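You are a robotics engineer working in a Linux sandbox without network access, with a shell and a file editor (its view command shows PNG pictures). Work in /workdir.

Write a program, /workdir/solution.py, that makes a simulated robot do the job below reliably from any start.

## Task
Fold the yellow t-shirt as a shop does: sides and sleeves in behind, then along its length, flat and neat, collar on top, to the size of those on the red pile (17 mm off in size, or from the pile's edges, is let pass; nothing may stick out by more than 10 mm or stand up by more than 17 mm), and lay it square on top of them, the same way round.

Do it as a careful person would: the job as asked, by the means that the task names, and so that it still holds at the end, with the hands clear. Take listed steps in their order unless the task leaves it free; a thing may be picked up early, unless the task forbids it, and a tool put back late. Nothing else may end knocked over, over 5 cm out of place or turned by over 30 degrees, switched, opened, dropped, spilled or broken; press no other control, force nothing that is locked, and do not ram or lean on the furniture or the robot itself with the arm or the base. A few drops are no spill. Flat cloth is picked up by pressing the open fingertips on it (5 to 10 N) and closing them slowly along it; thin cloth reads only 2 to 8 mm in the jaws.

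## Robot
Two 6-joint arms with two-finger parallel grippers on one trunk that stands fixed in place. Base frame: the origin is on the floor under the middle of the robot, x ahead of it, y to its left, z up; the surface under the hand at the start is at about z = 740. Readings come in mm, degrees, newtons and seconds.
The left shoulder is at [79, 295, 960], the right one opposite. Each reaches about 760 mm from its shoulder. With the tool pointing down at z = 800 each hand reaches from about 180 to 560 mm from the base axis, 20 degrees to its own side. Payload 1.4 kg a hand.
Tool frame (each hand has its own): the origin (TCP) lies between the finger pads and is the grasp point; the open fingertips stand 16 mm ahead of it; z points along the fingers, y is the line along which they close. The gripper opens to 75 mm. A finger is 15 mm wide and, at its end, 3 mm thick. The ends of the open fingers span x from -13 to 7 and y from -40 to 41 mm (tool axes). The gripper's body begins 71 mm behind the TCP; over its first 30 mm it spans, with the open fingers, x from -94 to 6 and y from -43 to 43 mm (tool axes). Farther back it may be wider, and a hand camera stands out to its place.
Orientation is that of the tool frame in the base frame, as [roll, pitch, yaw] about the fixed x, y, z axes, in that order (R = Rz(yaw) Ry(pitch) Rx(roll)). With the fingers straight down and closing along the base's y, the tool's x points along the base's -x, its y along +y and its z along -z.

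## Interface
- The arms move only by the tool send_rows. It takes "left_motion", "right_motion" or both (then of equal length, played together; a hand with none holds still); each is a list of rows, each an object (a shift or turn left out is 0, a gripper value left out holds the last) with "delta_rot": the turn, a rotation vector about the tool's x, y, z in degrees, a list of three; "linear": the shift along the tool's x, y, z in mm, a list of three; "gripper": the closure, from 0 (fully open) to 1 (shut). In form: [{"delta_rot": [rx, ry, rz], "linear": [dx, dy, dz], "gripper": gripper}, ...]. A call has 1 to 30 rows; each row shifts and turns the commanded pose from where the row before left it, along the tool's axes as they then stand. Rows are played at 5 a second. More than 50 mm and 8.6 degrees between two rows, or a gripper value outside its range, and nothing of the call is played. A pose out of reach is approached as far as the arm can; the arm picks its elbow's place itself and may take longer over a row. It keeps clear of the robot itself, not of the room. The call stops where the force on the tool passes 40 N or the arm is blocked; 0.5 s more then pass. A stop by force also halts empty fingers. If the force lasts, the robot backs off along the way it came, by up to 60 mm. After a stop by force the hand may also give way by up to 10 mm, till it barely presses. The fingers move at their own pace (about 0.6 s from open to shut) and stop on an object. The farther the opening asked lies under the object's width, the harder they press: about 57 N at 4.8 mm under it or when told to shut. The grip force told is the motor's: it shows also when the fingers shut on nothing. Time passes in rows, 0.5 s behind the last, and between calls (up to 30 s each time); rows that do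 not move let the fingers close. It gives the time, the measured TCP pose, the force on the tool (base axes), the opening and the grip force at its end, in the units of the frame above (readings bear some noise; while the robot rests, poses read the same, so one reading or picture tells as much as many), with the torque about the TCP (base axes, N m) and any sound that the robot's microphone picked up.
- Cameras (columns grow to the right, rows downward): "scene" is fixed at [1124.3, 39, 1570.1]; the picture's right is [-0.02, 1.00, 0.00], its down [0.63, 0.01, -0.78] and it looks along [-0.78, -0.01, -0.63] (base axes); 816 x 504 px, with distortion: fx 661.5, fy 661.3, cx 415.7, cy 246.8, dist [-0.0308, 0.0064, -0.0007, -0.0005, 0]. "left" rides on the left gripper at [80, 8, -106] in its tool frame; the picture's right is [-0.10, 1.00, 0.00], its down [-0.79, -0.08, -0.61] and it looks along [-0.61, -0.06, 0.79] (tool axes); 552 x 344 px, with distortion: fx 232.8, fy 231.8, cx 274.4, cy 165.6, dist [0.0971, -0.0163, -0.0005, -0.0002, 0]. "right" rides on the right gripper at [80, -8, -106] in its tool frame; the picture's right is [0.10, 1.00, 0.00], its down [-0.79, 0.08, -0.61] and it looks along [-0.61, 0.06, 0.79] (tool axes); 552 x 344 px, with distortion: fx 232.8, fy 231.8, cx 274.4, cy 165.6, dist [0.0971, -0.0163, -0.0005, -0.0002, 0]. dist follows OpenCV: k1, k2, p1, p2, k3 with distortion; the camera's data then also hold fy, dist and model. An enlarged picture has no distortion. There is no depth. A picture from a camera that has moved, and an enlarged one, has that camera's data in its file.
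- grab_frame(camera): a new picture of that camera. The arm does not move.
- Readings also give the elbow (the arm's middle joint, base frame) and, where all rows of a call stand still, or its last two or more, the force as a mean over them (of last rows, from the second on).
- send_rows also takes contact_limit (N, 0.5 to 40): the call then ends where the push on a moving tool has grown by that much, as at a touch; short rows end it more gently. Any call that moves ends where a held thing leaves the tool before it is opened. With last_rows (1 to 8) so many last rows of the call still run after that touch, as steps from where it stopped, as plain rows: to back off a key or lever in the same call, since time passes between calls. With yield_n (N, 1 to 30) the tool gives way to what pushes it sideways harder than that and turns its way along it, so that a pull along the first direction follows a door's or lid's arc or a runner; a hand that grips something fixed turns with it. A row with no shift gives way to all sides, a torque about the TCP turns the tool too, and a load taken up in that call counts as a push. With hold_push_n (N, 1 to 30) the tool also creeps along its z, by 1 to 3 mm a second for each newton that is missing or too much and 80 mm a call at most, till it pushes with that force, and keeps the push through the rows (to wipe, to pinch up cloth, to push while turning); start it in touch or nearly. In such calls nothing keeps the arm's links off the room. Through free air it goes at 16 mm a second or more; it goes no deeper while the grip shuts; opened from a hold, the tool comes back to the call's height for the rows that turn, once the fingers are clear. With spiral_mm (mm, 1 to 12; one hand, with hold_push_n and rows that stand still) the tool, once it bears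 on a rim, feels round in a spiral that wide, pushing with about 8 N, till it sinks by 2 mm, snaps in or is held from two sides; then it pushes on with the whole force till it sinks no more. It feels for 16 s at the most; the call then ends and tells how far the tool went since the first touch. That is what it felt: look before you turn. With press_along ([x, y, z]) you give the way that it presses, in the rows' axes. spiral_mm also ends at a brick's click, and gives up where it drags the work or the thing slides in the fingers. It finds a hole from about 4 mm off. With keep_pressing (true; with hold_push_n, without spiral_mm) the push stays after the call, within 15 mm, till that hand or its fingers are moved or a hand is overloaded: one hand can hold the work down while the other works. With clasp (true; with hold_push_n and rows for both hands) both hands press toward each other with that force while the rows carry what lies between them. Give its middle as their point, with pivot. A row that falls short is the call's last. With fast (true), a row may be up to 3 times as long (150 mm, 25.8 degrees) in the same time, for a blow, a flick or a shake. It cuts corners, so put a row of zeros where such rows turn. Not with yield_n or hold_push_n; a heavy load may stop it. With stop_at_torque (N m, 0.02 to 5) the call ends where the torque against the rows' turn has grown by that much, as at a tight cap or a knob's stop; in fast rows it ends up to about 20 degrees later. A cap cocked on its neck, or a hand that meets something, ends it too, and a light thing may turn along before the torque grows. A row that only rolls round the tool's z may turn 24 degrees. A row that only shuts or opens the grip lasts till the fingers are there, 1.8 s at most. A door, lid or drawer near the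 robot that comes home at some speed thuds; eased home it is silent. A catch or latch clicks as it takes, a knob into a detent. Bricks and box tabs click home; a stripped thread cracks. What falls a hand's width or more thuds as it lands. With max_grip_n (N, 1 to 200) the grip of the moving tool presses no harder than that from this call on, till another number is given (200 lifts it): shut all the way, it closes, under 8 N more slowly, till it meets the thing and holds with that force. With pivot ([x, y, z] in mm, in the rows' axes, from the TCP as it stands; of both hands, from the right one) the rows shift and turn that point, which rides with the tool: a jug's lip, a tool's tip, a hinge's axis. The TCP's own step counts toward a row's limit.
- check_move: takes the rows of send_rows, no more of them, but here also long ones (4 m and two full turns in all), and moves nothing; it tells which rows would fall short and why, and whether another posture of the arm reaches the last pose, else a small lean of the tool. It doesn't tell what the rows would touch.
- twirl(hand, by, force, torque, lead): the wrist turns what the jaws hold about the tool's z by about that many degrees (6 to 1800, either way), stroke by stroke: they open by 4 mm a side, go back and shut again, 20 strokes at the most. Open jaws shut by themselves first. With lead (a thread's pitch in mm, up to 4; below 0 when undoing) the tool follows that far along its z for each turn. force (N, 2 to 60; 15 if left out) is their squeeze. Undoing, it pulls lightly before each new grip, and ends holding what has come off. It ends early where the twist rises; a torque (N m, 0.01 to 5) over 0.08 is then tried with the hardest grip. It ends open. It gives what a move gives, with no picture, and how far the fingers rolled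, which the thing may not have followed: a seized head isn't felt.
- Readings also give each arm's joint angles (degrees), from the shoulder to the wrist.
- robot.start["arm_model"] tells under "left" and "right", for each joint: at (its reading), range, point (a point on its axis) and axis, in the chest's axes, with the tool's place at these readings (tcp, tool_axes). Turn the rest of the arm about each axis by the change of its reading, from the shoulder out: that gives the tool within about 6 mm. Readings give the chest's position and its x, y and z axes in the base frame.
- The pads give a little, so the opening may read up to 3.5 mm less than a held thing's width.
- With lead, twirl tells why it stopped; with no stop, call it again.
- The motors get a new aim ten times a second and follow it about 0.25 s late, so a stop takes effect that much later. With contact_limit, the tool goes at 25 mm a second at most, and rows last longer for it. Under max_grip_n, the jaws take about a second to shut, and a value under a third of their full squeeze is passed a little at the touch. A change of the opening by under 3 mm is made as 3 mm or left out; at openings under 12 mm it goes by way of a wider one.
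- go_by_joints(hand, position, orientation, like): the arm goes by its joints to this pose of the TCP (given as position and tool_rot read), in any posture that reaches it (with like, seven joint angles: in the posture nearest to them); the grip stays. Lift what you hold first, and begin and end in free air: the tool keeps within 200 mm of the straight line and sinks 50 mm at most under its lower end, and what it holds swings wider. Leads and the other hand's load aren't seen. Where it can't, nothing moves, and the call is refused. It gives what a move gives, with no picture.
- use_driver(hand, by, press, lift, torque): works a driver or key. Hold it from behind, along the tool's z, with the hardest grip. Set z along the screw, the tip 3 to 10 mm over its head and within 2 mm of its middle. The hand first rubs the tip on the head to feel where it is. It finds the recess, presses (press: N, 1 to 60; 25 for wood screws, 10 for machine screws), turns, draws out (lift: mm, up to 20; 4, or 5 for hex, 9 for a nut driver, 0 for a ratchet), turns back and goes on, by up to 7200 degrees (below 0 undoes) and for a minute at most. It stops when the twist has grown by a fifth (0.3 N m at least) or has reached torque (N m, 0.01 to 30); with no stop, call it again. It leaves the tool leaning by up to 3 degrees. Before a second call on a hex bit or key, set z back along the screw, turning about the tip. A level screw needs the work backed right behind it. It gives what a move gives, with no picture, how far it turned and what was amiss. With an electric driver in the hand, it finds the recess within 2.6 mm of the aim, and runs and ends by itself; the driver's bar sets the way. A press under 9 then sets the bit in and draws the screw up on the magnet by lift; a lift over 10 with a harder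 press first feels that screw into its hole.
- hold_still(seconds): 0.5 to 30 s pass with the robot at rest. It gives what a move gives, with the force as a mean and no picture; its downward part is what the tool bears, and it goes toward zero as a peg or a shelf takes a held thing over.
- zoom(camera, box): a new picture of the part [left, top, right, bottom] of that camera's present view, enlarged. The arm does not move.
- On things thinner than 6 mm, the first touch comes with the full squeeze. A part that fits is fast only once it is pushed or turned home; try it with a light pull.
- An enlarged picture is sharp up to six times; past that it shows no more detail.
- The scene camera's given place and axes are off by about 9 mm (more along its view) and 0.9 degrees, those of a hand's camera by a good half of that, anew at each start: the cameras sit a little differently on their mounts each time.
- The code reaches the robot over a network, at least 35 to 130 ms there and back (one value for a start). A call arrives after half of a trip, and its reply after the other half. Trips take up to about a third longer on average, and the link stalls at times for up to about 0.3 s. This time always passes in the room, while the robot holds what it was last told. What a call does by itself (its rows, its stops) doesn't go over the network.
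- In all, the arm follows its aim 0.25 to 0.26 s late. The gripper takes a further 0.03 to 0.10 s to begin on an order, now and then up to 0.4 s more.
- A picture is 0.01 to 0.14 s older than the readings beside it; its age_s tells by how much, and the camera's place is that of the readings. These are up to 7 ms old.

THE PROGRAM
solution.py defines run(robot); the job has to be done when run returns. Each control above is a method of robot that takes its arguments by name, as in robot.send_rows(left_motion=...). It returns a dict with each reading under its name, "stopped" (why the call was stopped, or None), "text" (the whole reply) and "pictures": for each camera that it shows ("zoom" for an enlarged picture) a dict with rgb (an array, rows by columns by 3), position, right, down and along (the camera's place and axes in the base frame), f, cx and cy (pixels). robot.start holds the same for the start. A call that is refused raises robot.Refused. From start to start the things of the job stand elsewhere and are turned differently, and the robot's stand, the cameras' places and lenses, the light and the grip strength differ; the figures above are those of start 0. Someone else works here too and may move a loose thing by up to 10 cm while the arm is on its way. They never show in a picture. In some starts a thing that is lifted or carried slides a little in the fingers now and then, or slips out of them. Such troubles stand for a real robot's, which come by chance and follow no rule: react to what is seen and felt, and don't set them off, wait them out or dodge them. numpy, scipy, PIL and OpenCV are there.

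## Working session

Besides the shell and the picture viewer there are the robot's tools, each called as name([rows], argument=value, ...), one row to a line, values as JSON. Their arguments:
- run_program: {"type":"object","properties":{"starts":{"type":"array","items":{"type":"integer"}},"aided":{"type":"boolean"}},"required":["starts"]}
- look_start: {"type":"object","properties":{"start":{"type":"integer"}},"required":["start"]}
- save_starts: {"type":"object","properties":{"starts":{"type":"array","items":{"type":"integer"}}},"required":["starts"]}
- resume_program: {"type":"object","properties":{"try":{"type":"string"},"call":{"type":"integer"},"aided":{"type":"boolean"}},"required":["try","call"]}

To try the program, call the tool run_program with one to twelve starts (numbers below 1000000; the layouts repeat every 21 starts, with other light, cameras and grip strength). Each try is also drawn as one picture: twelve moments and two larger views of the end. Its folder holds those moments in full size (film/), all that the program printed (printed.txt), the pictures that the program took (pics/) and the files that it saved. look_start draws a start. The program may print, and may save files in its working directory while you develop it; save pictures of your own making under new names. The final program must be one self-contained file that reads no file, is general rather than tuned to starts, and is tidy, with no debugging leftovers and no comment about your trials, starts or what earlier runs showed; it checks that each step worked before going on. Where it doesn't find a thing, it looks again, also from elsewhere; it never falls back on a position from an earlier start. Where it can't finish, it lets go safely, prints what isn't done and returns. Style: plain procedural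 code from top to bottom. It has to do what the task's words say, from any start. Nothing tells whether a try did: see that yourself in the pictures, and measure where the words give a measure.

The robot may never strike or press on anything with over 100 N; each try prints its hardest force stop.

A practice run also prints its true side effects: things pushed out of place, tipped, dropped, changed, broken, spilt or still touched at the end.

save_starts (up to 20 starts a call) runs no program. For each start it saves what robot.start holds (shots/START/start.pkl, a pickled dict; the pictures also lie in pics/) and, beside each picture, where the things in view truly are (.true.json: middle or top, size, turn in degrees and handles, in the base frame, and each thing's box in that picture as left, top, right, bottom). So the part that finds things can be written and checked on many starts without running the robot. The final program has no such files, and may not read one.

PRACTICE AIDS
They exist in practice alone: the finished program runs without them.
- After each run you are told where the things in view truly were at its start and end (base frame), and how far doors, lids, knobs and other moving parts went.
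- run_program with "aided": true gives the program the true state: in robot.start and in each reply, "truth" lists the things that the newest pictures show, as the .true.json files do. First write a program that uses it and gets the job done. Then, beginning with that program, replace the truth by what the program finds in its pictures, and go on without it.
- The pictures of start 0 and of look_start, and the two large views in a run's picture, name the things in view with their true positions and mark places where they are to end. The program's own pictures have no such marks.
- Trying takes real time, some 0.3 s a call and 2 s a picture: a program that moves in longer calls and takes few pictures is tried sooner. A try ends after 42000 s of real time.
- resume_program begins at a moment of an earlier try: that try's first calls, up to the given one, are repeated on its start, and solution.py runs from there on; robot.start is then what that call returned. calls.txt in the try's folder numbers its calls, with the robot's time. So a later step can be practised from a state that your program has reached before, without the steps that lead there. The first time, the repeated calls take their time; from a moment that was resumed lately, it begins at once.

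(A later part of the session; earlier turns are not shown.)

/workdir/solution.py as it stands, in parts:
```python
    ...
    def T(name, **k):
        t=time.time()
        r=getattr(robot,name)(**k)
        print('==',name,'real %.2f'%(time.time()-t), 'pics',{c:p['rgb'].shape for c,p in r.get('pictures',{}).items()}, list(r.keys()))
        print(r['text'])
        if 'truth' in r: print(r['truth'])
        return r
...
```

run_program(starts=[0], aided=true)

```text
start 0: the program ran to its end; ended at 21 s after 15 calls; force stops 0; side effects: child tee is still touched; picture: runs/004_start0/film.png
truly, at the start (base frame, mm): yellow t-shirt middle [426.0, 78.0, 773.0], its own corners (two of the hem, then the upper outer ends) [[365.0, 58.0, 741.0], [403.0, 64.0, 741.0], [486.0, 2.0, 741.0], [349.0, 131.0, 741.0]], the middle of its top edge [521.0, 102.0, 741.0], 22% lying open; folded red t-shirt middle [627.0, -184.0, 771.0], turned -46.0 degrees; folded red t-shirt middle [625.0, -184.0, 750.0], turned -48.0 degrees
truly, at the end (base frame, mm): yellow t-shirt middle [431.0, 89.0, 851.0], its own corners (two of the hem, then the upper outer ends) [[460.0, 39.0, 742.0], [392.0, 103.0, 844.0], [521.0, 83.0, 806.0], [348.0, 131.0, 741.0]], the middle of its top edge [503.0, 131.0, 820.0], 17% lying open; folded red t-shirt middle [627.0, -184.0, 771.0], turned -46.0 degrees; folded red t-shirt middle [625.0, -184.0, 750.0], turned -48.0 degrees
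0, 0.0, 1.0]]
[{'name': 'yellow t-shirt', 'centre': [431.0, 89.0, 851.0], 'corners': [[515.0, 27.0, 800.0], [529.0, 129.0, 843.0], [315.0, 146.0, 743.0], [356.0, 29.0, 773.0]], 'top_z': 985.0, 'own_corners': [[460.0, 39.0, 742.0], [392.0, 104.0, 844.0], [521.0, 82.0, 807.0], [348.0, 131.0, 741.0]], 'lies_open': 0.17, 'neck': [503.0, 133.0, 821.0]}, {'name': 'folded red t-shirt', 'centre': [627.0, -184.0, 771.0], 'size': [189.0, 229.0, 21.0], 'yaw': -46.0, 'tilt': 0, 'foot_top_z': [761.0, 782.0]}, {'name': 'folded red t-shirt', 'centre': [625.0, -184.0, 750.0], 'size': [189.0, 229.0, 21.0], 'yaw': -48.0, 'tilt': 0, 'foot_top_z': [738.0, 762.0]}]
== hold_still real 85.78 pics {} ['stopped', 'text', 'time_s', 'left_position', 'left_tool_rot', 'left_force', 'left_mean force', 'left_ft_torque', 'left_gripper_width', 'left_grip_force', 'left_joint angles', 'left_elbow', 'right_position', 'right_tool_rot', 'right_force', 'right_mean force', 'right_ft_torque', 'right_gripper_width', 'right_grip_force', 'right_joint angles', 'right_elbow', 'chest position', 'chest axes', 'truth', 'pictures']
time_s: 20.6
left_position: [424.6, 79.2, 947.7]
left_tool_rot: [-179.6, 0.5, -179.9]
left_force: [-0.6, -0.1, -0.5]
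left_mean force: [-0.76, 0.64, -0.98]
left_ft_torque: [0.05, -0.02, 0.02]
left_gripper_width: 8.1
left_grip_force: 54.3
left_joint angles: [28.4, 47.4, 0.0, 44.9, 87.0, 89.9, 28.4]
left_elbow: [248.9, 198.1, 1139.1]
right_position: [270.9, -56.2, 982.6]
right_tool_rot: [179.4, 1.1, 179.9]
right_force: [-0.1, -0.7, -0.2]
right_mean force: [0.05, 0.05, -0.02]
right_ft_torque: [0.01, 0.04, -0.01]
right_gripper_width: 75.0
right_grip_force: 0.0
right_joint angles: [43.9, 16.6, 0.0, 84.8, 77.4, 90.3, 44.0]
right_elbow: [128.9, -234.1, 1213.2]
chest position: [-0.0, -0.0, 959.9]
chest axes: [[1.0, 0.0, 0.0], [0.0, 1.0, 0.0], [0.0, 0.0, 1.0]]
[{'name': 'yellow t-shirt', 'centre': [431.0, 89.0, 851.0], 'corners': [[514.0, 25.0, 800.0], [528.0, 129.0, 842.0], [315.0, 146.0, 743.0], [356.0, 29.0, 773.0]], 'top_z': 985.0, 'own_corners': [[460.0, 39.0, 742.0], [392.0, 103.0, 844.0], [521.0, 83.0, 806.0], [348.0, 131.0, 741.0]], 'lies_open': 0.17, 'neck': [503.0, 131.0, 820.0]}, {'name': 'folded red t-shirt', 'centre': [627.0, -184.0, 771.0], 'size': [189.0, 229.0, 21.0], 'yaw': -46.0, 'tilt': 0, 'foot_top_z': [761.0, 782.0]}, {'name': 'folded red t-shirt', 'centre': [625.0, -184.0, 750.0], 'size': [189.0, 229.0, 21.0], 'yaw': -48.0, 'tilt': 0, 'foot_top_z': [738.0, 762.0]}]
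```

```bash
cd /workdir; ls -R runs/004_start0; cat runs/004_start0/calls.txt; grep -v "^right_\|^chest\|^\[{" runs/004_start0/printed.txt | cut -c1-420
```

```text
runs/004_start0:
calls.txt
film
film.png
pics
printed.txt
solution.py

runs/004_start0/film:
00_0s.png
01_0s.png
02_5s.png
03_5s.png
04_5s.png
05_11s.png
06_11s.png
07_17s.png
08_17s.png
09_17s.png
10_21s.png
11_21s.png

runs/004_start0/pics:
000_left.json
000_left.png
000_right.json
000_right.png
000_scene.json
000_scene.png
001_zoom.json
001_zoom.png
002_zoom.json
002_zoom.png
003_zoom.json
003_zoom.png
004_zoom.json
004_zoom.png
005_left.json
005_left.png
1 0.1 s zoom
2 0.1 s zoom
3 0.2 s zoom
4 0.2 s zoom
5 0.3 s grab_frame
6 1.9 s send_rows
7 2.6 s send_rows
8 3.4 s send_rows
9 5.0 s send_rows
10 5.0 s check_move
11 10.6 s hold_still
12 11.8 s go_by_joints
13 15.3 s send_rows
14 17.1 s send_rows
15 20.6 s hold_still
/workdir/runs/004_start0 3.13.15 (main, Aug  5 2026, 12:25:43) [GCC 15.3.0] 2
['Refused', 'start']
== zoom real 1.38 pics {'zoom': (504, 816, 3)} ['stopped', 'text', '3.58 times; it has an f, cx and cy of its own', 'truth', 'pictures']
3.58 times; it has an f, cx and cy of its own
{'position': array([1124.3,   39. , 1570.1]), 'right': array([-0.0181,  0.9998,  0.    ]), 'down': array([ 0.6295,  0.0114, -0.7769]), 'along': array([-0.7768, -0.0141, -0.6296]), 'f': 2365.3, 'cx': 284.7, 'cy': -190.5, 'age_s': 0.106}
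== zoom real 0.91 pics {'zoom': (504, 816, 3)} ['stopped', 'text', '3.85 times; it has an f, cx and cy of its own', 'truth', 'pictures']
3.85 times; it has an f, cx and cy of its own
== zoom real 0.65 pics {'zoom': (347, 552, 3)} ['stopped', 'text', '2.20 times; it has an f, cx and cy of its own', 'truth', 'pictures']
2.20 times; it has an f, cx and cy of its own
== zoom real 0.67 pics {'zoom': (347, 552, 3)} ['stopped', 'text', '1.05 times; it has an f, cx and cy of its own', 'truth', 'pictures']
1.05 times; it has an f, cx and cy of its own
{'position': array([ 251.4,  223.9, 1089.4]), 'right': array([0.0953, 0.9955, 0.0026]), 'down': array([ 0.7854, -0.0768,  0.6143]), 'along': array([ 0.6117, -0.0564, -0.7891]), 'f': 244.1, 'cx': 274.4, 'cy': 167.0, 'age_s': 0.116}
== grab_frame real 0.68 pics {'left': (344, 552, 3)} ['stopped', 'text', 'taken', 'truth', 'pictures']
taken
== send_rows real 2.55 pics {} ['stopped', 'text', 'time_s', 'left_position', 'left_tool_rot', 'left_force', 'left_ft_torque', 'left_gripper_width', 'left_grip_force', 'left_joint angles', 'left_elbow', 'right_position', 'right_tool_rot', 'right_force', 'right_ft_torque', 'right_gripper_width', 'right_grip_force', 'right_joint angles', 'right_elbow', "left joints allow a turn about the tool's z of", 'chest position',
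time_s: 1.9
left_position: [429.7, 215.4, 986.5]
left_tool_rot: [179.9, 0.5, -179.8]
left_force: [-7.4, 1.4, -2.8]
left_ft_torque: [0.0, -0.09, 0.08]
left_gripper_width: 75.0
left_grip_force: 0.1
left_joint angles: [11.6, 35.5, 0.0, 56.3, 87.7, 90.2, 11.8]
left_elbow: [230.1, 265.2, 1175.0]
left joints allow a turn about the tool's z of: [130.0, -110.0]
== send_rows real 1.31 pics {} ['stopped', 'text', 'time_s', 'left_position', 'left_tool_rot', 'left_force', 'left_mean force', 'left_ft_torque', 'left_gripper_width', 'left_grip_force', 'left_joint angles', 'left_elbow', 'right_position', 'right_tool_rot', 'right_force', 'right_mean force', 'right_ft_torque', 'right_gripper_width', 'right_grip_force', 'right_joint angles', 'right_elbow', "left joints allow a turn ab
time_s: 2.6
left_position: [430.2, 215.3, 986.6]
left_tool_rot: [179.9, 0.8, -179.8]
left_force: [-2.0, 0.3, -1.2]
left_mean force: [-2.55, 0.11, -1.31]
left_ft_torque: [0.03, -0.04, 0.03]
left_gripper_width: 75.0
left_grip_force: 0.0
left_joint angles: [11.6, 35.5, 0.0, 56.3, 87.5, 90.2, 11.8]
left_elbow: [230.1, 265.2, 1175.0]
left joints allow a turn about the tool's z of: [130.0, -110.0]
== send_rows real 1.25 pics {} ['stopped', 'text', 'time_s', 'left_position', 'left_tool_rot', 'left_force', 'left_mean force', 'left_ft_torque', 'left_gripper_width', 'left_grip_force', 'left_joint angles', 'left_elbow', 'right_position', 'right_tool_rot', 'right_force', 'right_mean force', 'right_ft_torque', 'right_gripper_width', 'right_grip_force', 'right_joint angles', 'right_elbow', "left joints allow a turn ab
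time_s: 3.4
left_position: [430.3, 215.3, 986.6]
left_tool_rot: [179.9, 0.8, -179.8]
left_force: [-1.9, 0.3, -0.8]
left_mean force: [-2.13, 0.37, -0.88]
left_ft_torque: [0.01, -0.08, -0.01]
left_gripper_width: 75.0
left_grip_force: 0.0
left_joint angles: [11.6, 35.5, 0.0, 56.3, 87.5, 90.2, 11.8]
left_elbow: [230.1, 265.2, 1175.0]
left joints allow a turn about the tool's z of: [130.0, -110.0]
== send_rows real 2.49 pics {} ['stopped', 'text', 'time_s', 'left_position', 'left_tool_rot', 'left_force', 'left_ft_torque', 'left_gripper_width', 'left_grip_force', 'left_joint angles', 'left_elbow', 'right_position', 'right_tool_rot', 'right_force', 'right_ft_torque', 'right_gripper_width', 'right_grip_force', 'right_joint angles', 'right_elbow', "left joints allow a turn about the tool's z of", 'chest position',
time_s: 5.0
left_position: [330.2, 215.4, 981.2]
left_tool_rot: [179.8, -0.1, 180.0]
left_force: [3.8, -0.2, 2.0]
left_ft_torque: [0.01, 0.04, -0.04]
left_gripper_width: 75.0
left_grip_force: 0.0
left_joint angles: [15.2, 11.8, 0.0, 91.3, 77.1, 90.2, 15.2]
left_elbow: [130.9, 281.0, 1218.1]
left joints allow a turn about the tool's z of: [140.0, -100.0]
== check_move real 0.29 pics {} ['stopped', 'text', 'left hand would fall short', 'truth', 'pictures']
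left hand would fall short: row 1 (row 1: joint 4 at its end (1 is at the shoulder); short by 396.0 mm and 0.0 degrees; no clear posture reaches the last pose from here)
== hold_still real 8.95 pics {} ['stopped', 'text', 'time_s', 'left_position', 'left_tool_rot', 'left_force', 'left_mean force', 'left_ft_torque', 'left_gripper_width', 'left_grip_force', 'left_joint angles', 'left_elbow', 'right_position', 'right_tool_rot', 'right_force', 'right_mean force', 'right_ft_torque', 'right_gripper_width', 'right_grip_force', 'right_joint angles', 'right_elbow', 'chest position', 'chest ax
time_s: 10.6
left_position: [329.9, 215.6, 981.1]
left_tool_rot: [179.8, -0.2, 180.0]
left_force: [0.8, -0.2, 0.1]
left_mean force: [1.49, -0.1, 0.54]
left_ft_torque: [0.01, -0.01, -0.03]
left_gripper_width: 75.0
left_grip_force: 0.0
left_joint angles: [15.2, 11.8, 0.0, 91.3, 77.2, 90.2, 15.2]
left_elbow: [130.9, 281.0, 1218.1]
== go_by_joints real 2.74 pics {} ['stopped', 'text', 'time_s', 'left_position', 'left_tool_rot', 'left_force', 'left_ft_torque', 'left_gripper_width', 'left_grip_force', 'left_joint angles', 'left_elbow', 'right_position', 'right_tool_rot', 'right_force', 'right_ft_torque', 'right_gripper_width', 'right_grip_force', 'right_joint angles', 'right_elbow', 'chest position', 'chest axes', 'truth', 'pictures']
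time_s: 11.8
left_position: [426.4, 77.9, 899.3]
left_tool_rot: [-179.8, 0.4, 180.0]
left_force: [-4.3, 2.3, 0.0]
left_ft_torque: [0.01, 0.04, -0.03]
left_gripper_width: 75.0
left_grip_force: 0.2
left_joint angles: [28.4, 46.9, 0.0, 56.9, 75.8, 90.0, 28.4]
left_elbow: [246.9, 199.0, 1140.1]
== send_rows real 51.56 pics {} ['stopped', 'text', 'time_s', 'left_position', 'left_tool_rot', 'left_force', 'left_ft_torque', 'left_gripper_width', 'left_grip_force', 'left_joint angles', 'left_elbow', 'right_position', 'right_tool_rot', 'right_force', 'right_ft_torque', 'right_gripper_width', 'right_grip_force', 'right_joint angles', 'right_elbow', "left joints allow a turn about the tool's z of", 'chest position'
time_s: 15.3
left_position: [428.4, 76.7, 799.8]
left_tool_rot: [-179.7, 0.2, -179.8]
left_force: [-0.7, 0.2, 1.5]
left_ft_torque: [0.0, 0.01, 0.01]
left_gripper_width: 8.1
left_grip_force: 55.1
left_joint angles: [28.4, 52.3, 0.0, 70.2, 57.2, 89.8, 28.5]
left_elbow: [260.9, 191.1, 1121.1]
left joints allow a turn about the tool's z of: [150.0, -90.0]
== send_rows real 39.79 pics {} ['stopped', 'text', 'time_s', 'left_position', 'left_tool_rot', 'left_force', 'left_ft_torque', 'left_gripper_width', 'left_grip_force', 'left_joint angles', 'left_elbow', 'left hand out of reach, approached as far as the arm can', 'right_position', 'right_tool_rot', 'right_force', 'right_ft_torque', 'right_gripper_width', 'right_grip_force', 'right_joint angles', 'right_elbow', "left 
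time_s: 17.1
left_position: [424.5, 79.2, 947.7]
left_tool_rot: [-179.6, 0.5, -179.9]
left_force: [-0.7, 0.6, -0.9]
left_ft_torque: [-0.01, -0.03, 0.02]
left_gripper_width: 8.1
left_grip_force: 54.6
left_joint angles: [28.4, 47.4, 0.0, 44.9, 87.0, 89.9, 28.4]
left_elbow: [248.9, 198.1, 1139.1]
left hand out of reach, approached as far as the arm can: row 6 (row 6: joint 4 at its end (1 is at the shoulder); short by 33.0 mm and 0.0 degrees)
left joints allow a turn about the tool's z of: [10.0, -90.0]
== hold_still real 85.78 pics {} ['stopped', 'text', 'time_s', 'left_position', 'left_tool_rot', 'left_force', 'left_mean force', 'left_ft_torque', 'left_gripper_width', 'left_grip_force', 'left_joint angles', 'left_elbow', 'right_position', 'right_tool_rot', 'right_force', 'right_mean force', 'right_ft_torque', 'right_gripper_width', 'right_grip_force', 'right_joint angles', 'right_elbow', 'chest position', 'chest a
time_s: 20.6
left_position: [424.6, 79.2, 947.7]
left_tool_rot: [-179.6, 0.5, -179.9]
left_force: [-0.6, -0.1, -0.5]
left_mean force: [-0.76, 0.64, -0.98]
left_ft_torque: [0.05, -0.02, 0.02]
left_gripper_width: 8.1
left_grip_force: 54.3
left_joint angles: [28.4, 47.4, 0.0, 44.9, 87.0, 89.9, 28.4]
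left_elbow: [248.9, 198.1, 1139.1]
```

View /workdir/runs/004_start0/film.png

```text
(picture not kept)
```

View /workdir/view/z.png

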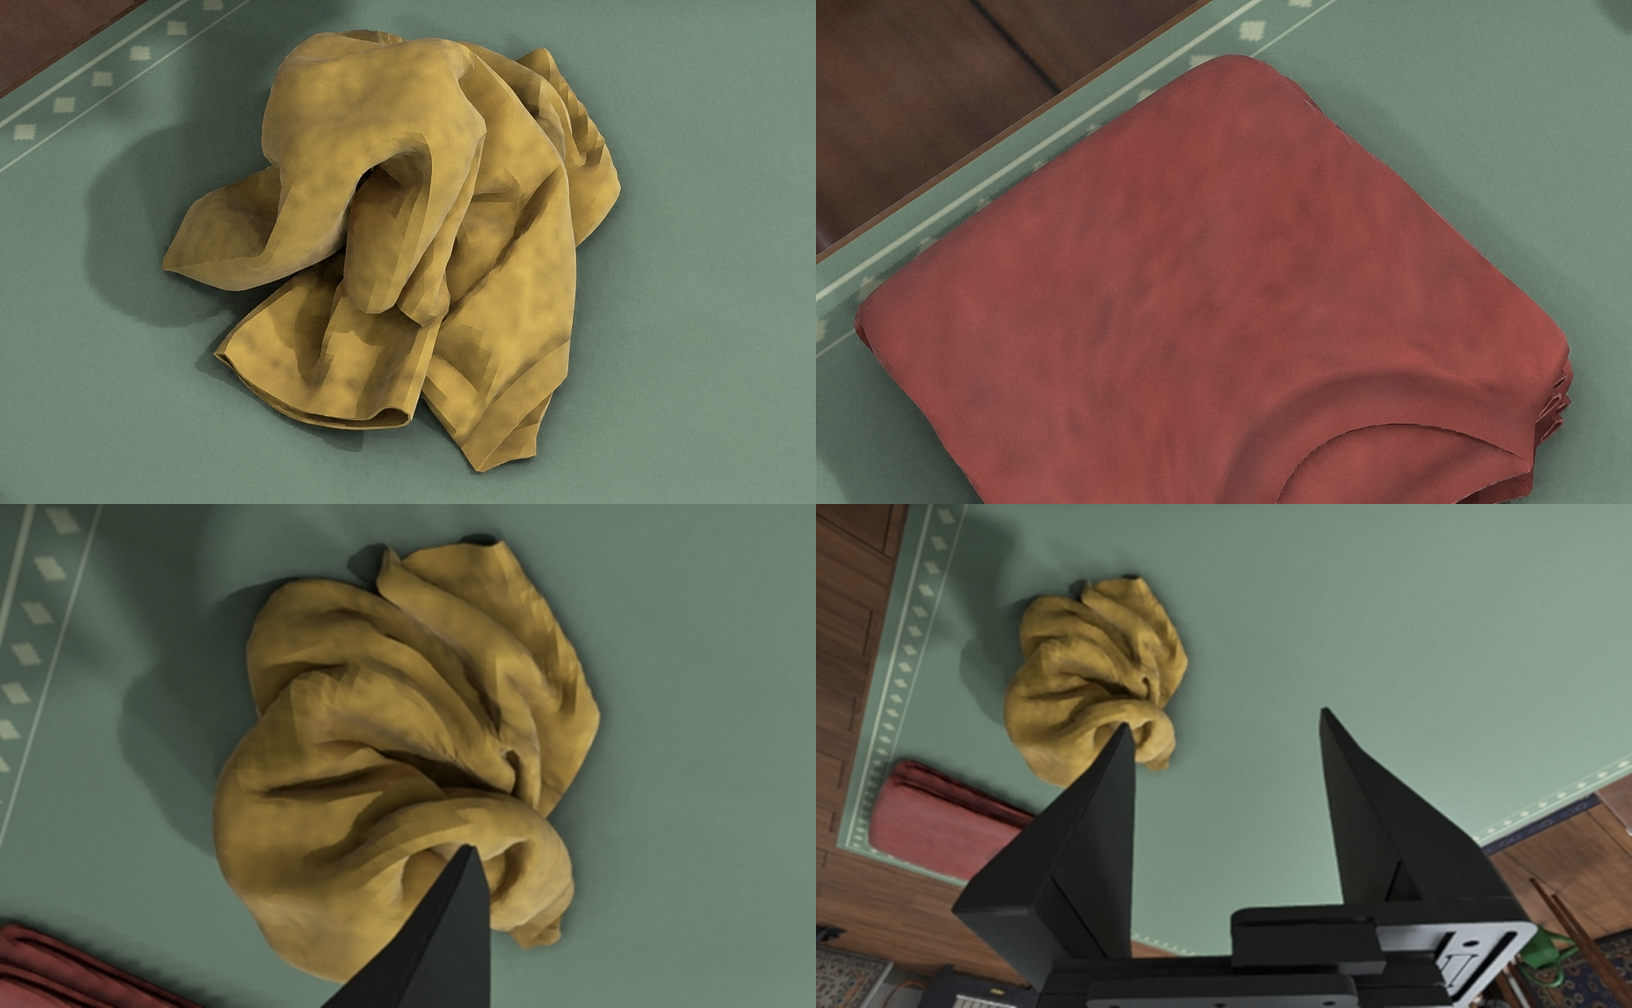

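```bash
mkdir -p /workdir/dev; cd /workdir; cat > dev/kin.py <<'EOF'
import numpy as np, cv2
from scipy.spatial.transform import Rotation as Rot
HANDS=('left','right')
SIDE={'left':1,'right':-1}
LOW=np.array([-148,-88,2,-88,2,-118.]); HIGH=np.array([173,118,175,88,178,118.])
UPPER,FORE,CRANK,WRIST=264.0,252.3,13.76,73.8
TOOL=np.array([44.0,0,166.5])
def rx(a):
    c,s=np.cos(np.radians(a)),np.sin(np.radians(a)); return np.array([[1,0,0],[0,c,-s],[0,s,c]])
def ry(a):
    c,s=np.cos(np.radians(a)),np.sin(np.radians(a)); return np.array([[c,0,s],[0,1,0],[-s,0,c]])
def rz(a):
    c,s=np.cos(np.radians(a)),np.sin(np.radians(a)); return np.array([[c,-s,0],[s,c,0],[0,0,1]])
def foot(hand): return np.array([60.,300.*SIDE[hand],960.])
def chain(hand,q):
    """points on the six axes, the axes, TCP and tool axes"""
    s=SIDE[hand]
    R1=rz(-s*q[0]); p1=foot(hand)
    p2=p1+R1@[20,0,0]
    p3=p2+R1@ry(q[1])@[0,0,UPPER]
    p4=p3+R1@ry(q[1]+q[2]-CRANK)@[0,0,FORE]
    R4=R1@ry(q[1]+q[2]+q[3])
    p5=p4+R4@[0,0,WRIST]
    R5=R4@rx(-s*(q[4]-90))
    R6=R5@rz(-s*q[5])
    axes=np.array([[0,0,-s],R1[:,1],R1[:,1],R1[:,1],-s*R4[:,0],-s*R5[:,2]])
    return np.array([p1,p2,p3,p4,p5,p5]),axes,p5+R6@TOOL,R6
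def fk(hand,q): return chain(hand,q)[2:]
def ik(hand,p,R):
    """joint angles, and how far (mm) the wrist is from full stretch"""
    s=SIDE[hand]
    w=p-R@TOOL-foot(hand)
    az=np.degrees(np.arctan2(w[1],w[0]))
    M=rz(-az)@R
    pitch=np.degrees(np.arctan2(M[0,2],M[2,2]))
    if pitch<-60: pitch+=360
    side=np.degrees(np.arcsin(np.clip(-M[1,2],-1,1)))
    roll=np.degrees(np.arctan2(M[1,0],M[1,1]))
    r=np.hypot(w[0],w[1])-20-WRIST*np.sin(np.radians(pitch)); z=w[2]-WRIST*np.cos(np.radians(pitch))
    d=np.hypot(r,z)
    bend=np.arccos(np.clip((d*d-UPPER**2-FORE**2)/(2*UPPER*FORE),-1,1))
    q2=np.degrees(np.arctan2(r,z)-np.arctan2(FORE*np.sin(bend),UPPER+FORE*np.cos(bend)))
    q3=np.degrees(bend)+CRANK
    return np.array([-s*az,q2,q3,pitch-q2-q3,90-s*side,-s*roll]),UPPER+FORE-d
def margin(hand,p,R):
    q,slack=ik(hand,p,R)
    return min((q-LOW).min(),(HIGH-q).min(),slack-4)
def tool(az=0,tilt=0,roll=0):
    """fingers down, leaning by tilt toward az; roll turns the jaws (counter-clockwise seen from above)"""
    return rz(az)@ry(180-tilt)@rz(-roll)
def rpy(e): return Rot.from_euler('xyz',e,degrees=True).as_matrix()
def joints(r,hand): return np.array(r[hand+'_joint angles'])[[0,1,3,4,5,6]]
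EOF
cat > /tmp/t.py <<'EOF'
import sys; sys.path.insert(0,'/workdir/dev')
from kin import *
import pickle,json
np.set_printoptions(precision=2,suppress=True,linewidth=200)
for s in range(0,6):
    d=pickle.load(open(f'/workdir/shots/{s}/start.pkl','rb'))
    for h in HANDS:
        q=np.array(d['arm_model'][h]['at'])[[0,1,3,4,5,6]]
        p,R=fk(h,q); R0=rpy(d[h+'_tool_rot'])
        print(s,h,p-d[h+'_position'],Rot.from_matrix(R.T@R0).as_rotvec(degrees=True),ik(h,p,R)[0]-q, R0.T@(d['pictures'][h]['position']-d[h+'_position']), d['pictures'][h]['f'],d['pictures'][h]['dist'],R0.T@d['pictures'][h]['along'])
for s in range(21):
    t=json.load(open(f'/workdir/shots/{s}/pics/000_scene.true.json'))['things'][0]
    c=np.array(t['centre']); n=np.array(t['neck'])-c
    a=np.degrees(np.arctan2(n[1],n[0]))
    print(s,c,round(a),((np.array(t['own_corners']+[t['neck']])-c)@rz(a))[:,:2].round().ravel(),t['top_z'])
EOF
python3 /tmp/t.py
```

```text
0 left [ 0.07  0.   -0.12] [0.02 0.03 0.01] [-0.  0. -0.  0.  0. -0.] [  80.01    7.93 -106.77] 232.8 [ 0.1  -0.02 -0.   -0.    0.  ] [-0.61 -0.06  0.79]
0 right [ 0.05 -0.01  0.03] [ 0.04  0.02 -0.02] [ 0. -0.  0. -0.  0.  0.] [  79.46   -8.13 -106.34] 232.8 [ 0.1  -0.02 -0.   -0.    0.  ] [-0.61  0.06  0.79]
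1 left [ 0.1  -0.03 -0.21] [-0.    0.03  0.05] [ 0.  0.  0. -0.  0.  0.] [  79.32    7.35 -106.89] 232.8 [ 0.1  -0.02 -0.   -0.    0.  ] [-0.61 -0.06  0.79]
1 right [ 0.15  0.09 -0.05] [-0.04 -0.01  0.05] [ 0. -0.  0. -0.  0.  0.] [  79.31   -7.92 -106.67] 232.8 [ 0.1  -0.02 -0.   -0.    0.  ] [-0.61  0.06  0.79]
2 left [ 0.03  0.2  -0.13] [-0.02 -0.03 -0.03] [ 0. -0.  0. -0.  0.  0.] [  78.93    7.87 -106.95] 232.8 [ 0.1  -0.02 -0.   -0.    0.  ] [-0.61 -0.06  0.79]
2 right [0.   0.15 0.  ] [ 0.   -0.03  0.04] [ 0.  0. -0.  0.  0.  0.] [  79.47   -7.5  -106.7 ] 232.8 [ 0.1  -0.02 -0.   -0.    0.  ] [-0.61  0.06  0.79]
3 left [-0.1   0.28 -0.06] [-0.02 -0.05  0.01] [ 0.  0. -0.  0.  0.  0.] [  81.83    8.75 -105.13] 232.8 [ 0.1  -0.02 -0.   -0.    0.  ] [-0.61 -0.06  0.79]
3 right [ 0.05 -0.06  0.05] [-0.04 -0.   -0.  ] [-0.  0.  0. -0.  0. -0.] [  79.68   -7.69 -106.63] 232.8 [ 0.1  -0.02 -0.   -0.    0.  ] [-0.61  0.06  0.79]
4 left [-0.01  0.03  0.08] [-0.   -0.03  0.06] [ 0. -0.  0.  0.  0.  0.] [  79.19    7.54 -106.9 ] 232.8 [ 0.1  -0.02 -0.   -0.    0.  ] [-0.61 -0.06  0.79]
4 right [ 0.3   0.15 -0.09] [-0.02 -0.01  0.  ] [ 0. -0.  0.  0.  0.  0.] [  79.1    -7.63 -106.63] 232.8 [ 0.1  -0.02 -0.   -0.    0.  ] [-0.61  0.06  0.79]
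5 left [ 0.12 -0.16 -0.  ] [-0.02 -0.04  0.01] [-0.  0. -0.  0.  0. -0.] [  79.      7.82 -107.09] 232.8 [ 0.1  -0.02 -0.   -0.    0.  ] [-0.61 -0.06  0.79]
5 right [ 0.03  0.12 -0.13] [-0.01  0.02  0.05] [ 0. -0.  0. -0.  0.  0.] [  79.71   -7.44 -106.49] 232.8 [ 0.1  -0.02 -0.   -0.    0.  ] [-0.61  0.06  0.79]
0 [426.  78. 773.] 14 [-64.  -4. -26.  -8.  40. -88. -62.  70.  98.   0.] 857.0
1 [508. -76. 773.] -22 [-64.  -6. -26.  -9.  40. -88. -63.  69.  98.  -0.] 857.0
2 [394. 143. 772.] -8 [-65.  -7. -27. -10.  40. -88. -63.  69.  98.  -0.] 857.0
3 [ 465. -296.  772.] -57 [-64.  -5. -26.  -9.  41. -88. -62.  70.  98.   0.] 857.0
4 [561.  57. 773.] -17 [-64.  -5. -26.  -9.  40. -88. -63.  70.  97.   0.] 857.0
5 [ 461. -253.  773.] -25 [-64.  -4. -26.  -9.  39. -88. -62.  70.  98.  -0.] 857.0
6 [535.  56. 772.] 2 [-64.  -4. -27.  -8.  39. -88. -63.  71.  97.   0.] 857.0
7 [507.  12. 772.] -6 [-64.  -6. -25. -10.  41. -88. -62.  70.  99.   0.] 857.0
8 [484.  98. 772.] -7 [-65.  -6. -27.  -9.  40. -89. -63.  69.  98.   0.] 857.0
9 [505.  -5. 773.] -30 [-64.  -6. -26.  -9.  40. -88. -62.  69.  98.  -0.] 857.0
10 [513. -39. 772.] -34 [-65.  -6. -26.  -9.  40. -87. -63.  70.  97.  -0.] 857.0
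11 [414. 140. 773.] 50 [-64.  -6. -26.  -9.  41. -88. -63.  68.  97.  -0.] 857.0
12 [ 482. -128.  772.] 10 [-65.  -6. -27.  -8.  40. -88. -63.  70.  97.  -0.] 857.0
13 [ 377. -372.  773.] -75 [-65.  -5. -26.  -8.  40. -88. -63.  70.  98.  -0.] 857.0
14 [329. 418. 772.] 55 [-65.  -5. -27.  -9.  40. -88. -63.  71.  98.   0.] 857.0
15 [546. 124. 773.] -17 [-64.  -6. -27.  -9.  40. -88. -63.  70.  98.  -0.] 857.0
16 [333. 381. 772.] 60 [-64.  -5. -26.  -8.  39. -88. -62.  71.  98.  -0.] 857.0
17 [367. 345. 773.] 54 [-64.  -6. -26.  -9.  41. -88. -62.  70.  98.  -0.] 857.0
18 [ 433. -186.  772.] -19 [-65.  -5. -27.  -9.  39. -88. -63.  70.  97.  -0.] 857.0
19 [ 371. -346.  773.] -79 [-64.  -6. -26.  -9.  41. -89. -63.  69.  98.   0.] 857.0
20 [ 606. -170.  773.] -7 [-64.  -5. -26.  -8.  40. -88. -62.  71.  99.   0.] 857.0
```

run_program(starts=[0,2,33,30], aided=true)

```text
start 0: the program ran to its end; ended at 53 s after 72 calls; force stops 0; side effects: none; picture: runs/005_start0/film.png
truly, at the start (base frame, mm): yellow t-shirt middle [426.0, 78.0, 773.0], its own corners (two of the hem, then the upper outer ends) [[365.0, 58.0, 741.0], [403.0, 64.0, 741.0], [486.0, 2.0, 741.0], [349.0, 131.0, 741.0]], the middle of its top edge [521.0, 102.0, 741.0], 22% lying open; folded red t-shirt middle [627.0, -184.0, 771.0], turned -46.0 degrees; folded red t-shirt middle [625.0, -184.0, 750.0], turned -48.0 degrees
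truly, at the end (base frame, mm): yellow t-shirt middle [377.0, 176.0, 754.0], its own corners (two of the hem, then the upper outer ends) [[292.0, 71.0, 744.0], [321.0, 62.0, 759.0], [554.0, 55.0, 751.0], [321.0, 282.0, 741.0]], the middle of its top edge [472.0, 236.0, 748.0], 47% lying open; folded red t-shirt middle [627.0, -184.0, 771.0], turned -46.0 degrees; folded red t-shirt middle [625.0, -184.0, 750.0], turned -48.0 degrees
, 128.0, 746.0], [395.0, 174.0, 742.0], [322.0, 50.0, 749.0]], 'top_z': 831.0, 'own_corners': [[367.0, 56.0, 741.0], [407.0, 51.0, 742.0], [508.0, 11.0, 741.0], [355.0, 126.0, 741.0]], 'lies_open': 0.22, 'neck': [526.0, 112.0, 742.0]}
  #54 send_rows t=38.7 real=77/620 L [557.4, 250.4, 1234.4] F[-4.1, -5.2, -5.9] w4.6 R [554.3, -89.3, 1236.9] F[-0.4, 6.7, 0.3] w2.3 
{'name': 'yellow t-shirt', 'centre': [584.0, 137.0, 1140.0], 'corners': [[586.0, -96.0, 1178.0], [658.0, 251.0, 1081.0], [534.0, 250.0, 1219.0], [562.0, -98.0, 1191.0]], 'top_z': 1278.0, 'own_corners': [[554.0, 28.0, 1078.0], [592.0, -46.0, 1098.0], [616.0, 116.0, 954.0], [591.0, 258.0, 1213.0]], 'lies_open': 0.19, 'neck': [645.0, 233.0, 1132.0]}
half 243.37158497822412
  #58 send_rows t=42.3 real=83/713 L [303.0, 264.5, 793.1] F[3.4, -12.3, 0.5] w4.6 R [306.5, -90.6, 803.5] F[-0.4, 10.3, 1.8] w2.3  left hand out of reach, approached as far as the arm can: row 14 (row 14: the arm would meet the robot's body; short by 11.0 mm and 1.0 degrees)
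{'name': 'yellow t-shirt', 'centre': [383.0, 133.0, 761.0], 'corners': [[574.0, 55.0, 743.0], [498.0, 254.0, 766.0], [266.0, 255.0, 774.0], [300.0, -112.0, 774.0]], 'top_z': 815.0, 'own_corners': [[329.0, 9.0, 742.0], [399.0, -53.0, 742.0], [572.0, 67.0, 752.0], [313.0, 266.0, 750.0]], 'lies_open': 0.56, 'neck': [465.0, 232.0, 749.0]}
  #60 send_rows t=44.0 real=23/738 L [294.7, 309.9, 903.7] F[-1.9, 0.3, -2.7] w44.6 R [284.2, -153.4, 898.1] F[0.3, -1.0, -1.6] w45.3 
  #61 send_rows t=45.9 real=4/742 L [384.7, 311.1, 1231.4] F[-1.6, 0.4, -1.6] w44.6 R [382.2, -306.8, 1227.0] F[2.0, 1.7, 4.9] w45.3 
{'name': 'yellow t-shirt', 'centre': [377.0, 176.0, 754.0], 'corners': [[553.0, 43.0, 742.0], [510.0, 254.0, 765.0], [271.0, 293.0, 750.0], [302.0, 48.0, 742.0]], 'top_z': 792.0, 'own_corners': [[292.0, 71.0, 744.0], [321.0, 62.0, 759.0], [554.0, 55.0, 751.0], [321.0, 282.0, 741.0]], 'lies_open': 0.47, 'neck': [472.0, 236.0, 748.0]}
  #65 hold_still t=47.8 real=4/750 L [384.7, 310.9, 1231.4] F[-0.8, 0.3, -2.0] w44.6 R [382.3, -306.7, 1226.9] F[-0.3, 0.3, -0.4] w45.3 
  #66 hold_still t=49.3 real=3/753 L [384.7, 310.9, 1231.4] F[-0.2, 0.3, -1.6] w44.6 R [382.3, -306.7, 1226.9] F[0.0, 0.8, 0.9] w45.3 
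  #67 send_rows t=51.3 real=4/757 L [383.3, 235.3, 1220.9] F[-2.6, 2.1, -7.9] w44.6 R [379.0, -234.9, 1210.8] F[-0.7, -1.1, 0.8] w45.3 
  #70 send_rows t=53.0 real=3/763 L [320.9, 208.8, 1091.3] F[1.3, 0.0, 1.6] w44.6 R [315.9, -208.2, 1085.2] F[3.5, 0.8, 3.9] w45.3

start 2: the program ran to its end; ended at 56 s after 72 calls; force stops 0; side effects: none; picture: runs/005_start2/film.png
truly, at the start (base frame, mm): yellow t-shirt middle [394.0, 143.0, 772.0], its own corners (two of the hem, then the upper outer ends) [[329.0, 145.0, 741.0], [366.0, 137.0, 741.0], [422.0, 50.0, 741.0], [341.0, 220.0, 741.0]], the middle of its top edge [491.0, 130.0, 741.0], 22% lying open; folded red t-shirt middle [426.0, -261.0, 771.0], turned -92.0 degrees; folded red t-shirt middle [425.0, -260.0, 750.0], turned -95.0 degrees
truly, at the end (base frame, mm): yellow t-shirt middle [349.0, 124.0, 758.0], its own corners (two of the hem, then the upper outer ends) [[380.0, 39.0, 742.0], [374.0, -19.0, 742.0], [321.0, -52.0, 747.0], [326.0, 262.0, 744.0]], the middle of its top edge [404.0, 143.0, 750.0], 39% lying open; folded red t-shirt middle [426.0, -261.0, 771.0], turned -92.0 degrees; folded red t-shirt middle [425.0, -260.0, 750.0], turned -95.0 degrees
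 742.0], [392.0, 251.0, 744.0], [286.0, 153.0, 748.0]], 'top_z': 831.0, 'own_corners': [[330.0, 142.0, 741.0], [367.0, 134.0, 741.0], [429.0, 62.0, 742.0], [354.0, 206.0, 740.0]], 'lies_open': 0.22, 'neck': [492.0, 139.0, 741.0]}
  #54 send_rows t=40.9 real=79/623 L [560.1, 243.4, 1232.2] F[-3.0, -5.4, -4.0] w5.0 R [551.0, -83.5, 1233.6] F[-3.8, 4.5, -4.6] w2.9 
{'name': 'yellow t-shirt', 'centre': [584.0, 92.0, 1179.0], 'corners': [[553.0, -94.0, 1159.0], [614.0, -68.0, 1208.0], [621.0, 252.0, 1258.0], [539.0, 242.0, 1211.0]], 'top_z': 1269.0, 'own_corners': [[551.0, 31.0, 1062.0], [581.0, -51.0, 1095.0], [572.0, -73.0, 1221.0], [582.0, 237.0, 1219.0]], 'lies_open': 0.2, 'neck': [626.0, 146.0, 1145.0]}
half 201.79432387586635
  #58 send_rows t=44.7 real=90/724 L [304.1, 246.6, 789.5] F[2.5, -5.2, 0.8] w5.0 R [302.0, -72.4, 796.3] F[-0.1, 5.4, -0.8] w2.9  left hand out of reach, approached as far as the arm can: row 14 (row 14: the arm would meet the robot's body; short by 9.0 mm and 1.0 degrees)
{'name': 'yellow t-shirt', 'centre': [351.0, 95.0, 765.0], 'corners': [[291.0, -87.0, 745.0], [469.0, 11.0, 742.0], [369.0, 257.0, 769.0], [274.0, 257.0, 754.0]], 'top_z': 809.0, 'own_corners': [[401.0, 27.0, 742.0], [417.0, -38.0, 742.0], [317.0, -69.0, 776.0], [313.0, 242.0, 767.0]], 'lies_open': 0.38, 'neck': [398.0, 132.0, 750.0]}
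  #60 send_rows t=46.4 real=25/753 L [292.4, 269.3, 903.2] F[0.3, 0.7, -2.5] w45.0 R [289.0, -111.8, 897.7] F[0.5, 0.6, -2.8] w45.0 
  #61 send_rows t=48.3 real=6/759 L [388.0, 312.5, 1230.2] F[-0.5, 0.4, -1.2] w45.0 R [389.8, -306.5, 1219.2] F[-2.0, -0.9, -6.8] w45.0 
{'name': 'yellow t-shirt', 'centre': [349.0, 124.0, 758.0], 'corners': [[316.0, -65.0, 753.0], [507.0, 76.0, 742.0], [359.0, 303.0, 749.0], [274.0, 271.0, 746.0]], 'top_z': 797.0, 'own_corners': [[380.0, 39.0, 742.0], [374.0, -19.0, 742.0], [321.0, -52.0, 747.0], [326.0, 262.0, 744.0]], 'lies_open': 0.39, 'neck': [404.0, 143.0, 750.0]}
  #65 hold_still t=50.2 real=3/765 L [387.9, 312.6, 1230.1] F[0.0, 0.8, -1.4] w45.0 R [389.9, -307.3, 1219.9] F[0.2, -0.2, -0.9] w45.0 
  #66 hold_still t=51.8 real=3/768 L [387.9, 312.6, 1230.1] F[-0.8, -0.4, -1.4] w45.0 R [389.8, -307.3, 1220.0] F[-1.2, 0.9, -0.7] w45.0 
  #67 send_rows t=53.8 real=4/772 L [383.7, 235.7, 1218.0] F[-1.9, -0.1, -4.6] w45.0 R [381.7, -233.4, 1212.5] F[2.1, 0.0, 4.7] w45.0 
  #70 send_rows t=55.8 real=4/779 L [318.9, 209.4, 1087.9] F[-1.8, 0.3, -3.0] w45.0 R [314.8, -208.5, 1082.4] F[0.9, 0.8, 0.5] w45.0

start 33: the program ran to its end; ended at 44 s after 72 calls; force stops 0; side effects: none; picture: runs/005_start33/film.png
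truly, at the start (base frame, mm): yellow t-shirt middle [482.0, -128.0, 772.0], its own corners (two of the hem, then the upper outer ends) [[419.0, -145.0, 741.0], [457.0, -141.0, 741.0], [537.0, -208.0, 741.0], [408.0, -70.0, 741.0]], the middle of its top edge [578.0, -111.0, 741.0], 23% lying open; folded red t-shirt middle [466.0, -403.0, 771.0], turned -81.0 degrees; folded red t-shirt middle [466.0, -394.0, 750.0], turned -84.0 degrees
truly, at the end (base frame, mm): yellow t-shirt middle [484.0, -129.0, 769.0], its own corners (two of the hem, then the upper outer ends) [[419.0, -145.0, 741.0], [457.0, -141.0, 741.0], [536.0, -207.0, 741.0], [408.0, -70.0, 741.0]], the middle of its top edge [578.0, -111.0, 741.0], 22% lying open; folded red t-shirt middle [466.0, -403.0, 771.0], turned -81.0 degrees; folded red t-shirt middle [466.0, -394.0, 750.0], turned -84.0 degrees
0, -89.0, 742.0], [377.0, -53.0, 746.0], [377.0, -150.0, 742.0]], 'top_z': 844.0, 'own_corners': [[419.0, -145.0, 741.0], [457.0, -141.0, 741.0], [536.0, -207.0, 741.0], [408.0, -70.0, 741.0]], 'lies_open': 0.22, 'neck': [578.0, -111.0, 741.0]}
half 624.6123923662622
  #58 send_rows t=35.0 real=7/289 L [140.8, 314.2, 992.8] F[0.7, 0.1, 0.0] w0.0 R [444.9, -266.8, 996.8] F[6.2, -0.1, 2.5] w0.0  left hand out of reach, approached as far as the arm can: row 9 (row 9: joint 4 at its end (1 is at the shoulder); short by 53.0 mm and 3.0 degrees)
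{'name': 'yellow t-shirt', 'centre': [484.0, -129.0, 769.0], 'corners': [[542.0, -219.0, 747.0], [598.0, -89.0, 742.0], [377.0, -53.0, 746.0], [377.0, -150.0, 742.0]], 'top_z': 844.0, 'own_corners': [[419.0, -145.0, 741.0], [457.0, -141.0, 741.0], [536.0, -207.0, 741.0], [408.0, -70.0, 741.0]], 'lies_open': 0.22, 'neck': [578.0, -111.0, 741.0]}
  #60 send_rows t=36.5 real=4/295 L [139.8, 314.6, 992.8] F[0.1, 0.7, 0.0] w45.1 R [432.2, -269.5, 1034.4] F[2.5, 0.9, -0.5] w45.1  left hand out of reach, approached as far as the arm can: row 2 (row 2: joint 4 at its end (1 is at the shoulder); short by 40.0 mm and 0.0 degrees)
  #61 send_rows t=37.4 real=3/298 L [151.4, 336.5, 1028.8] F[-0.6, 1.4, -0.8] w45.1 R [443.3, -301.3, 1109.5] F[-4.1, 0.3, -5.0] w45.1  left hand out of reach, approached as far as the arm can: row 1 (row 1: joint 4 at its end (1 is at the shoulder); short by 32.0 mm and 6.0 degrees)
{'name': 'yellow t-shirt', 'centre': [484.0, -129.0, 769.0], 'corners': [[542.0, -219.0, 747.0], [598.0, -89.0, 742.0], [377.0, -53.0, 746.0], [377.0, -150.0, 742.0]], 'top_z': 844.0, 'own_corners': [[419.0, -145.0, 741.0], [457.0, -141.0, 741.0], [536.0, -207.0, 741.0], [408.0, -70.0, 741.0]], 'lies_open': 0.22, 'neck': [578.0, -111.0, 741.0]}
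  #65 hold_still t=39.2 real=5/307 L [151.3, 336.6, 1028.8] F[0.5, -0.2, -1.8] w45.1 R [442.9, -301.8, 1109.7] F[-0.7, 0.1, -1.0] w45.1 
  #66 hold_still t=40.7 real=4/311 L [151.3, 336.6, 1028.8] F[-0.2, -0.5, -0.2] w45.1 R [443.1, -301.9, 1109.9] F[0.0, 0.0, -0.5] w45.1 
  #67 send_rows t=42.3 real=5/316 L [205.5, 332.4, 1046.1] F[-0.6, 1.5, -3.2] w45.1 R [482.9, -266.6, 1133.7] F[-0.8, 0.4, -0.5] w45.1  left hand out of reach, approached as far as the arm can: row 5 (row 5: joint 4, 6 at its end (1 is at the shoulder); short by 3.0 mm and 4.0 degrees)
  #70 send_rows t=44.0 real=5/323 L [221.4, 221.9, 950.6] F[0.7, 1.6, 0.9] w45.1 R [466.5, -161.6, 1032.2] F[-4.1, 0.3, -2.0] w45.1

start 30: the program ran to its end; ended at 46 s after 72 calls; force stops 0; side effects: none; picture: runs/005_start30/film.png
truly, at the start (base frame, mm): yellow t-shirt middle [505.0, -5.0, 773.0], its own corners (two of the hem, then the upper outer ends) [[447.0, 22.0, 741.0], [478.0, 0.0, 741.0], [496.0, -101.0, 741.0], [486.0, 86.0, 741.0]], the middle of its top edge [590.0, -54.0, 741.0], 22% lying open; folded red t-shirt middle [436.0, -361.0, 771.0], turned -67.0 degrees; folded red t-shirt middle [433.0, -359.0, 750.0], turned -69.0 degrees
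truly, at the end (base frame, mm): yellow t-shirt middle [505.0, -5.0, 773.0], its own corners (two of the hem, then the upper outer ends) [[447.0, 22.0, 741.0], [478.0, 0.0, 741.0], [496.0, -101.0, 741.0], [486.0, 86.0, 741.0]], the middle of its top edge [590.0, -54.0, 741.0], 22% lying open
, 'corners': [[439.0, -97.0, 742.0], [619.0, -50.0, 742.0], [474.0, 120.0, 746.0], [412.0, 46.0, 741.0]], 'top_z': 857.0, 'own_corners': [[447.0, 22.0, 741.0], [478.0, 0.0, 741.0], [496.0, -101.0, 741.0], [486.0, 86.0, 741.0]], 'lies_open': 0.22, 'neck': [590.0, -54.0, 741.0]}
half 682.0848831928283
  #58 send_rows t=36.0 real=11/149 L [193.9, 54.6, 838.5] F[1.1, 0.3, 1.3] w0.0 R [219.7, 36.0, 971.2] F[1.4, -0.3, -0.4] w0.0  left hand out of reach, approached as far as the arm can: row 14 (row 14: the arm would meet the robot's body; short by 7.0 mm and 1.0 degrees)
{'name': 'yellow t-shirt', 'centre': [505.0, -5.0, 773.0], 'corners': [[439.0, -97.0, 742.0], [619.0, -50.0, 742.0], [474.0, 120.0, 746.0], [412.0, 46.0, 741.0]], 'top_z': 857.0, 'own_corners': [[447.0, 22.0, 741.0], [478.0, 0.0, 741.0], [496.0, -101.0, 741.0], [486.0, 86.0, 741.0]], 'lies_open': 0.22, 'neck': [590.0, -54.0, 741.0]}
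  #60 send_rows t=38.1 real=6/157 L [179.3, 119.6, 936.3] F[0.2, -1.4, -2.5] w45.1 R [191.1, -15.9, 1068.4] F[0.8, -1.5, -3.2] w45.3 
  #61 send_rows t=39.0 real=3/160 L [224.3, 225.4, 1031.8] F[-1.4, -0.7, -4.0] w45.1 R [196.7, -101.6, 1125.4] F[0.0, 0.3, -1.1] w45.3  right hand out of reach, approached as far as the arm can: row 2 (row 2: joint 4 at its end (1 is at the shoulder); short by 48.0 mm and 8.0 degrees)
{'name': 'yellow t-shirt', 'centre': [505.0, -5.0, 773.0], 'corners': [[439.0, -97.0, 742.0], [619.0, -50.0, 742.0], [474.0, 120.0, 746.0], [412.0, 46.0, 741.0]], 'top_z': 857.0, 'own_corners': [[447.0, 22.0, 741.0], [478.0, 0.0, 741.0], [496.0, -101.0, 741.0], [486.0, 86.0, 741.0]], 'lies_open': 0.22, 'neck': [590.0, -54.0, 741.0]}
  #65 hold_still t=40.9 real=5/169 L [224.5, 225.6, 1031.9] F[-0.1, 0.0, -0.3] w45.1 R [196.4, -102.1, 1125.2] F[-0.6, 0.1, -0.9] w45.3 
  #66 hold_still t=42.5 real=5/173 L [224.6, 225.6, 1031.9] F[-1.0, 0.1, -0.9] w45.1 R [196.5, -102.1, 1125.3] F[0.3, 0.6, -1.3] w45.3 
  #67 send_rows t=43.5 real=3/177 L [230.6, 200.9, 1046.2] F[-0.2, -1.6, -2.3] w45.1 R [210.2, -90.3, 1136.0] F[0.7, -2.1, -3.7] w45.3  right hand out of reach, approached as far as the arm can: row 2 (row 2: joint 4, 6 at its end (1 is at the shoulder); short by 5.0 mm and 7.0 degrees)
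  #70 send_rows t=45.3 real=5/184 L [153.3, 176.8, 942.4] F[-0.8, 2.1, -1.8] w45.1 R [124.2, -29.1, 1034.9] F[0.3, -0.9, 0.6] w45.3  left hand out of reach, approached as far as the arm can: row 5 (row 5: the arm would meet the robot's body; short by 17.0 mm and 9.0 degrees)
```

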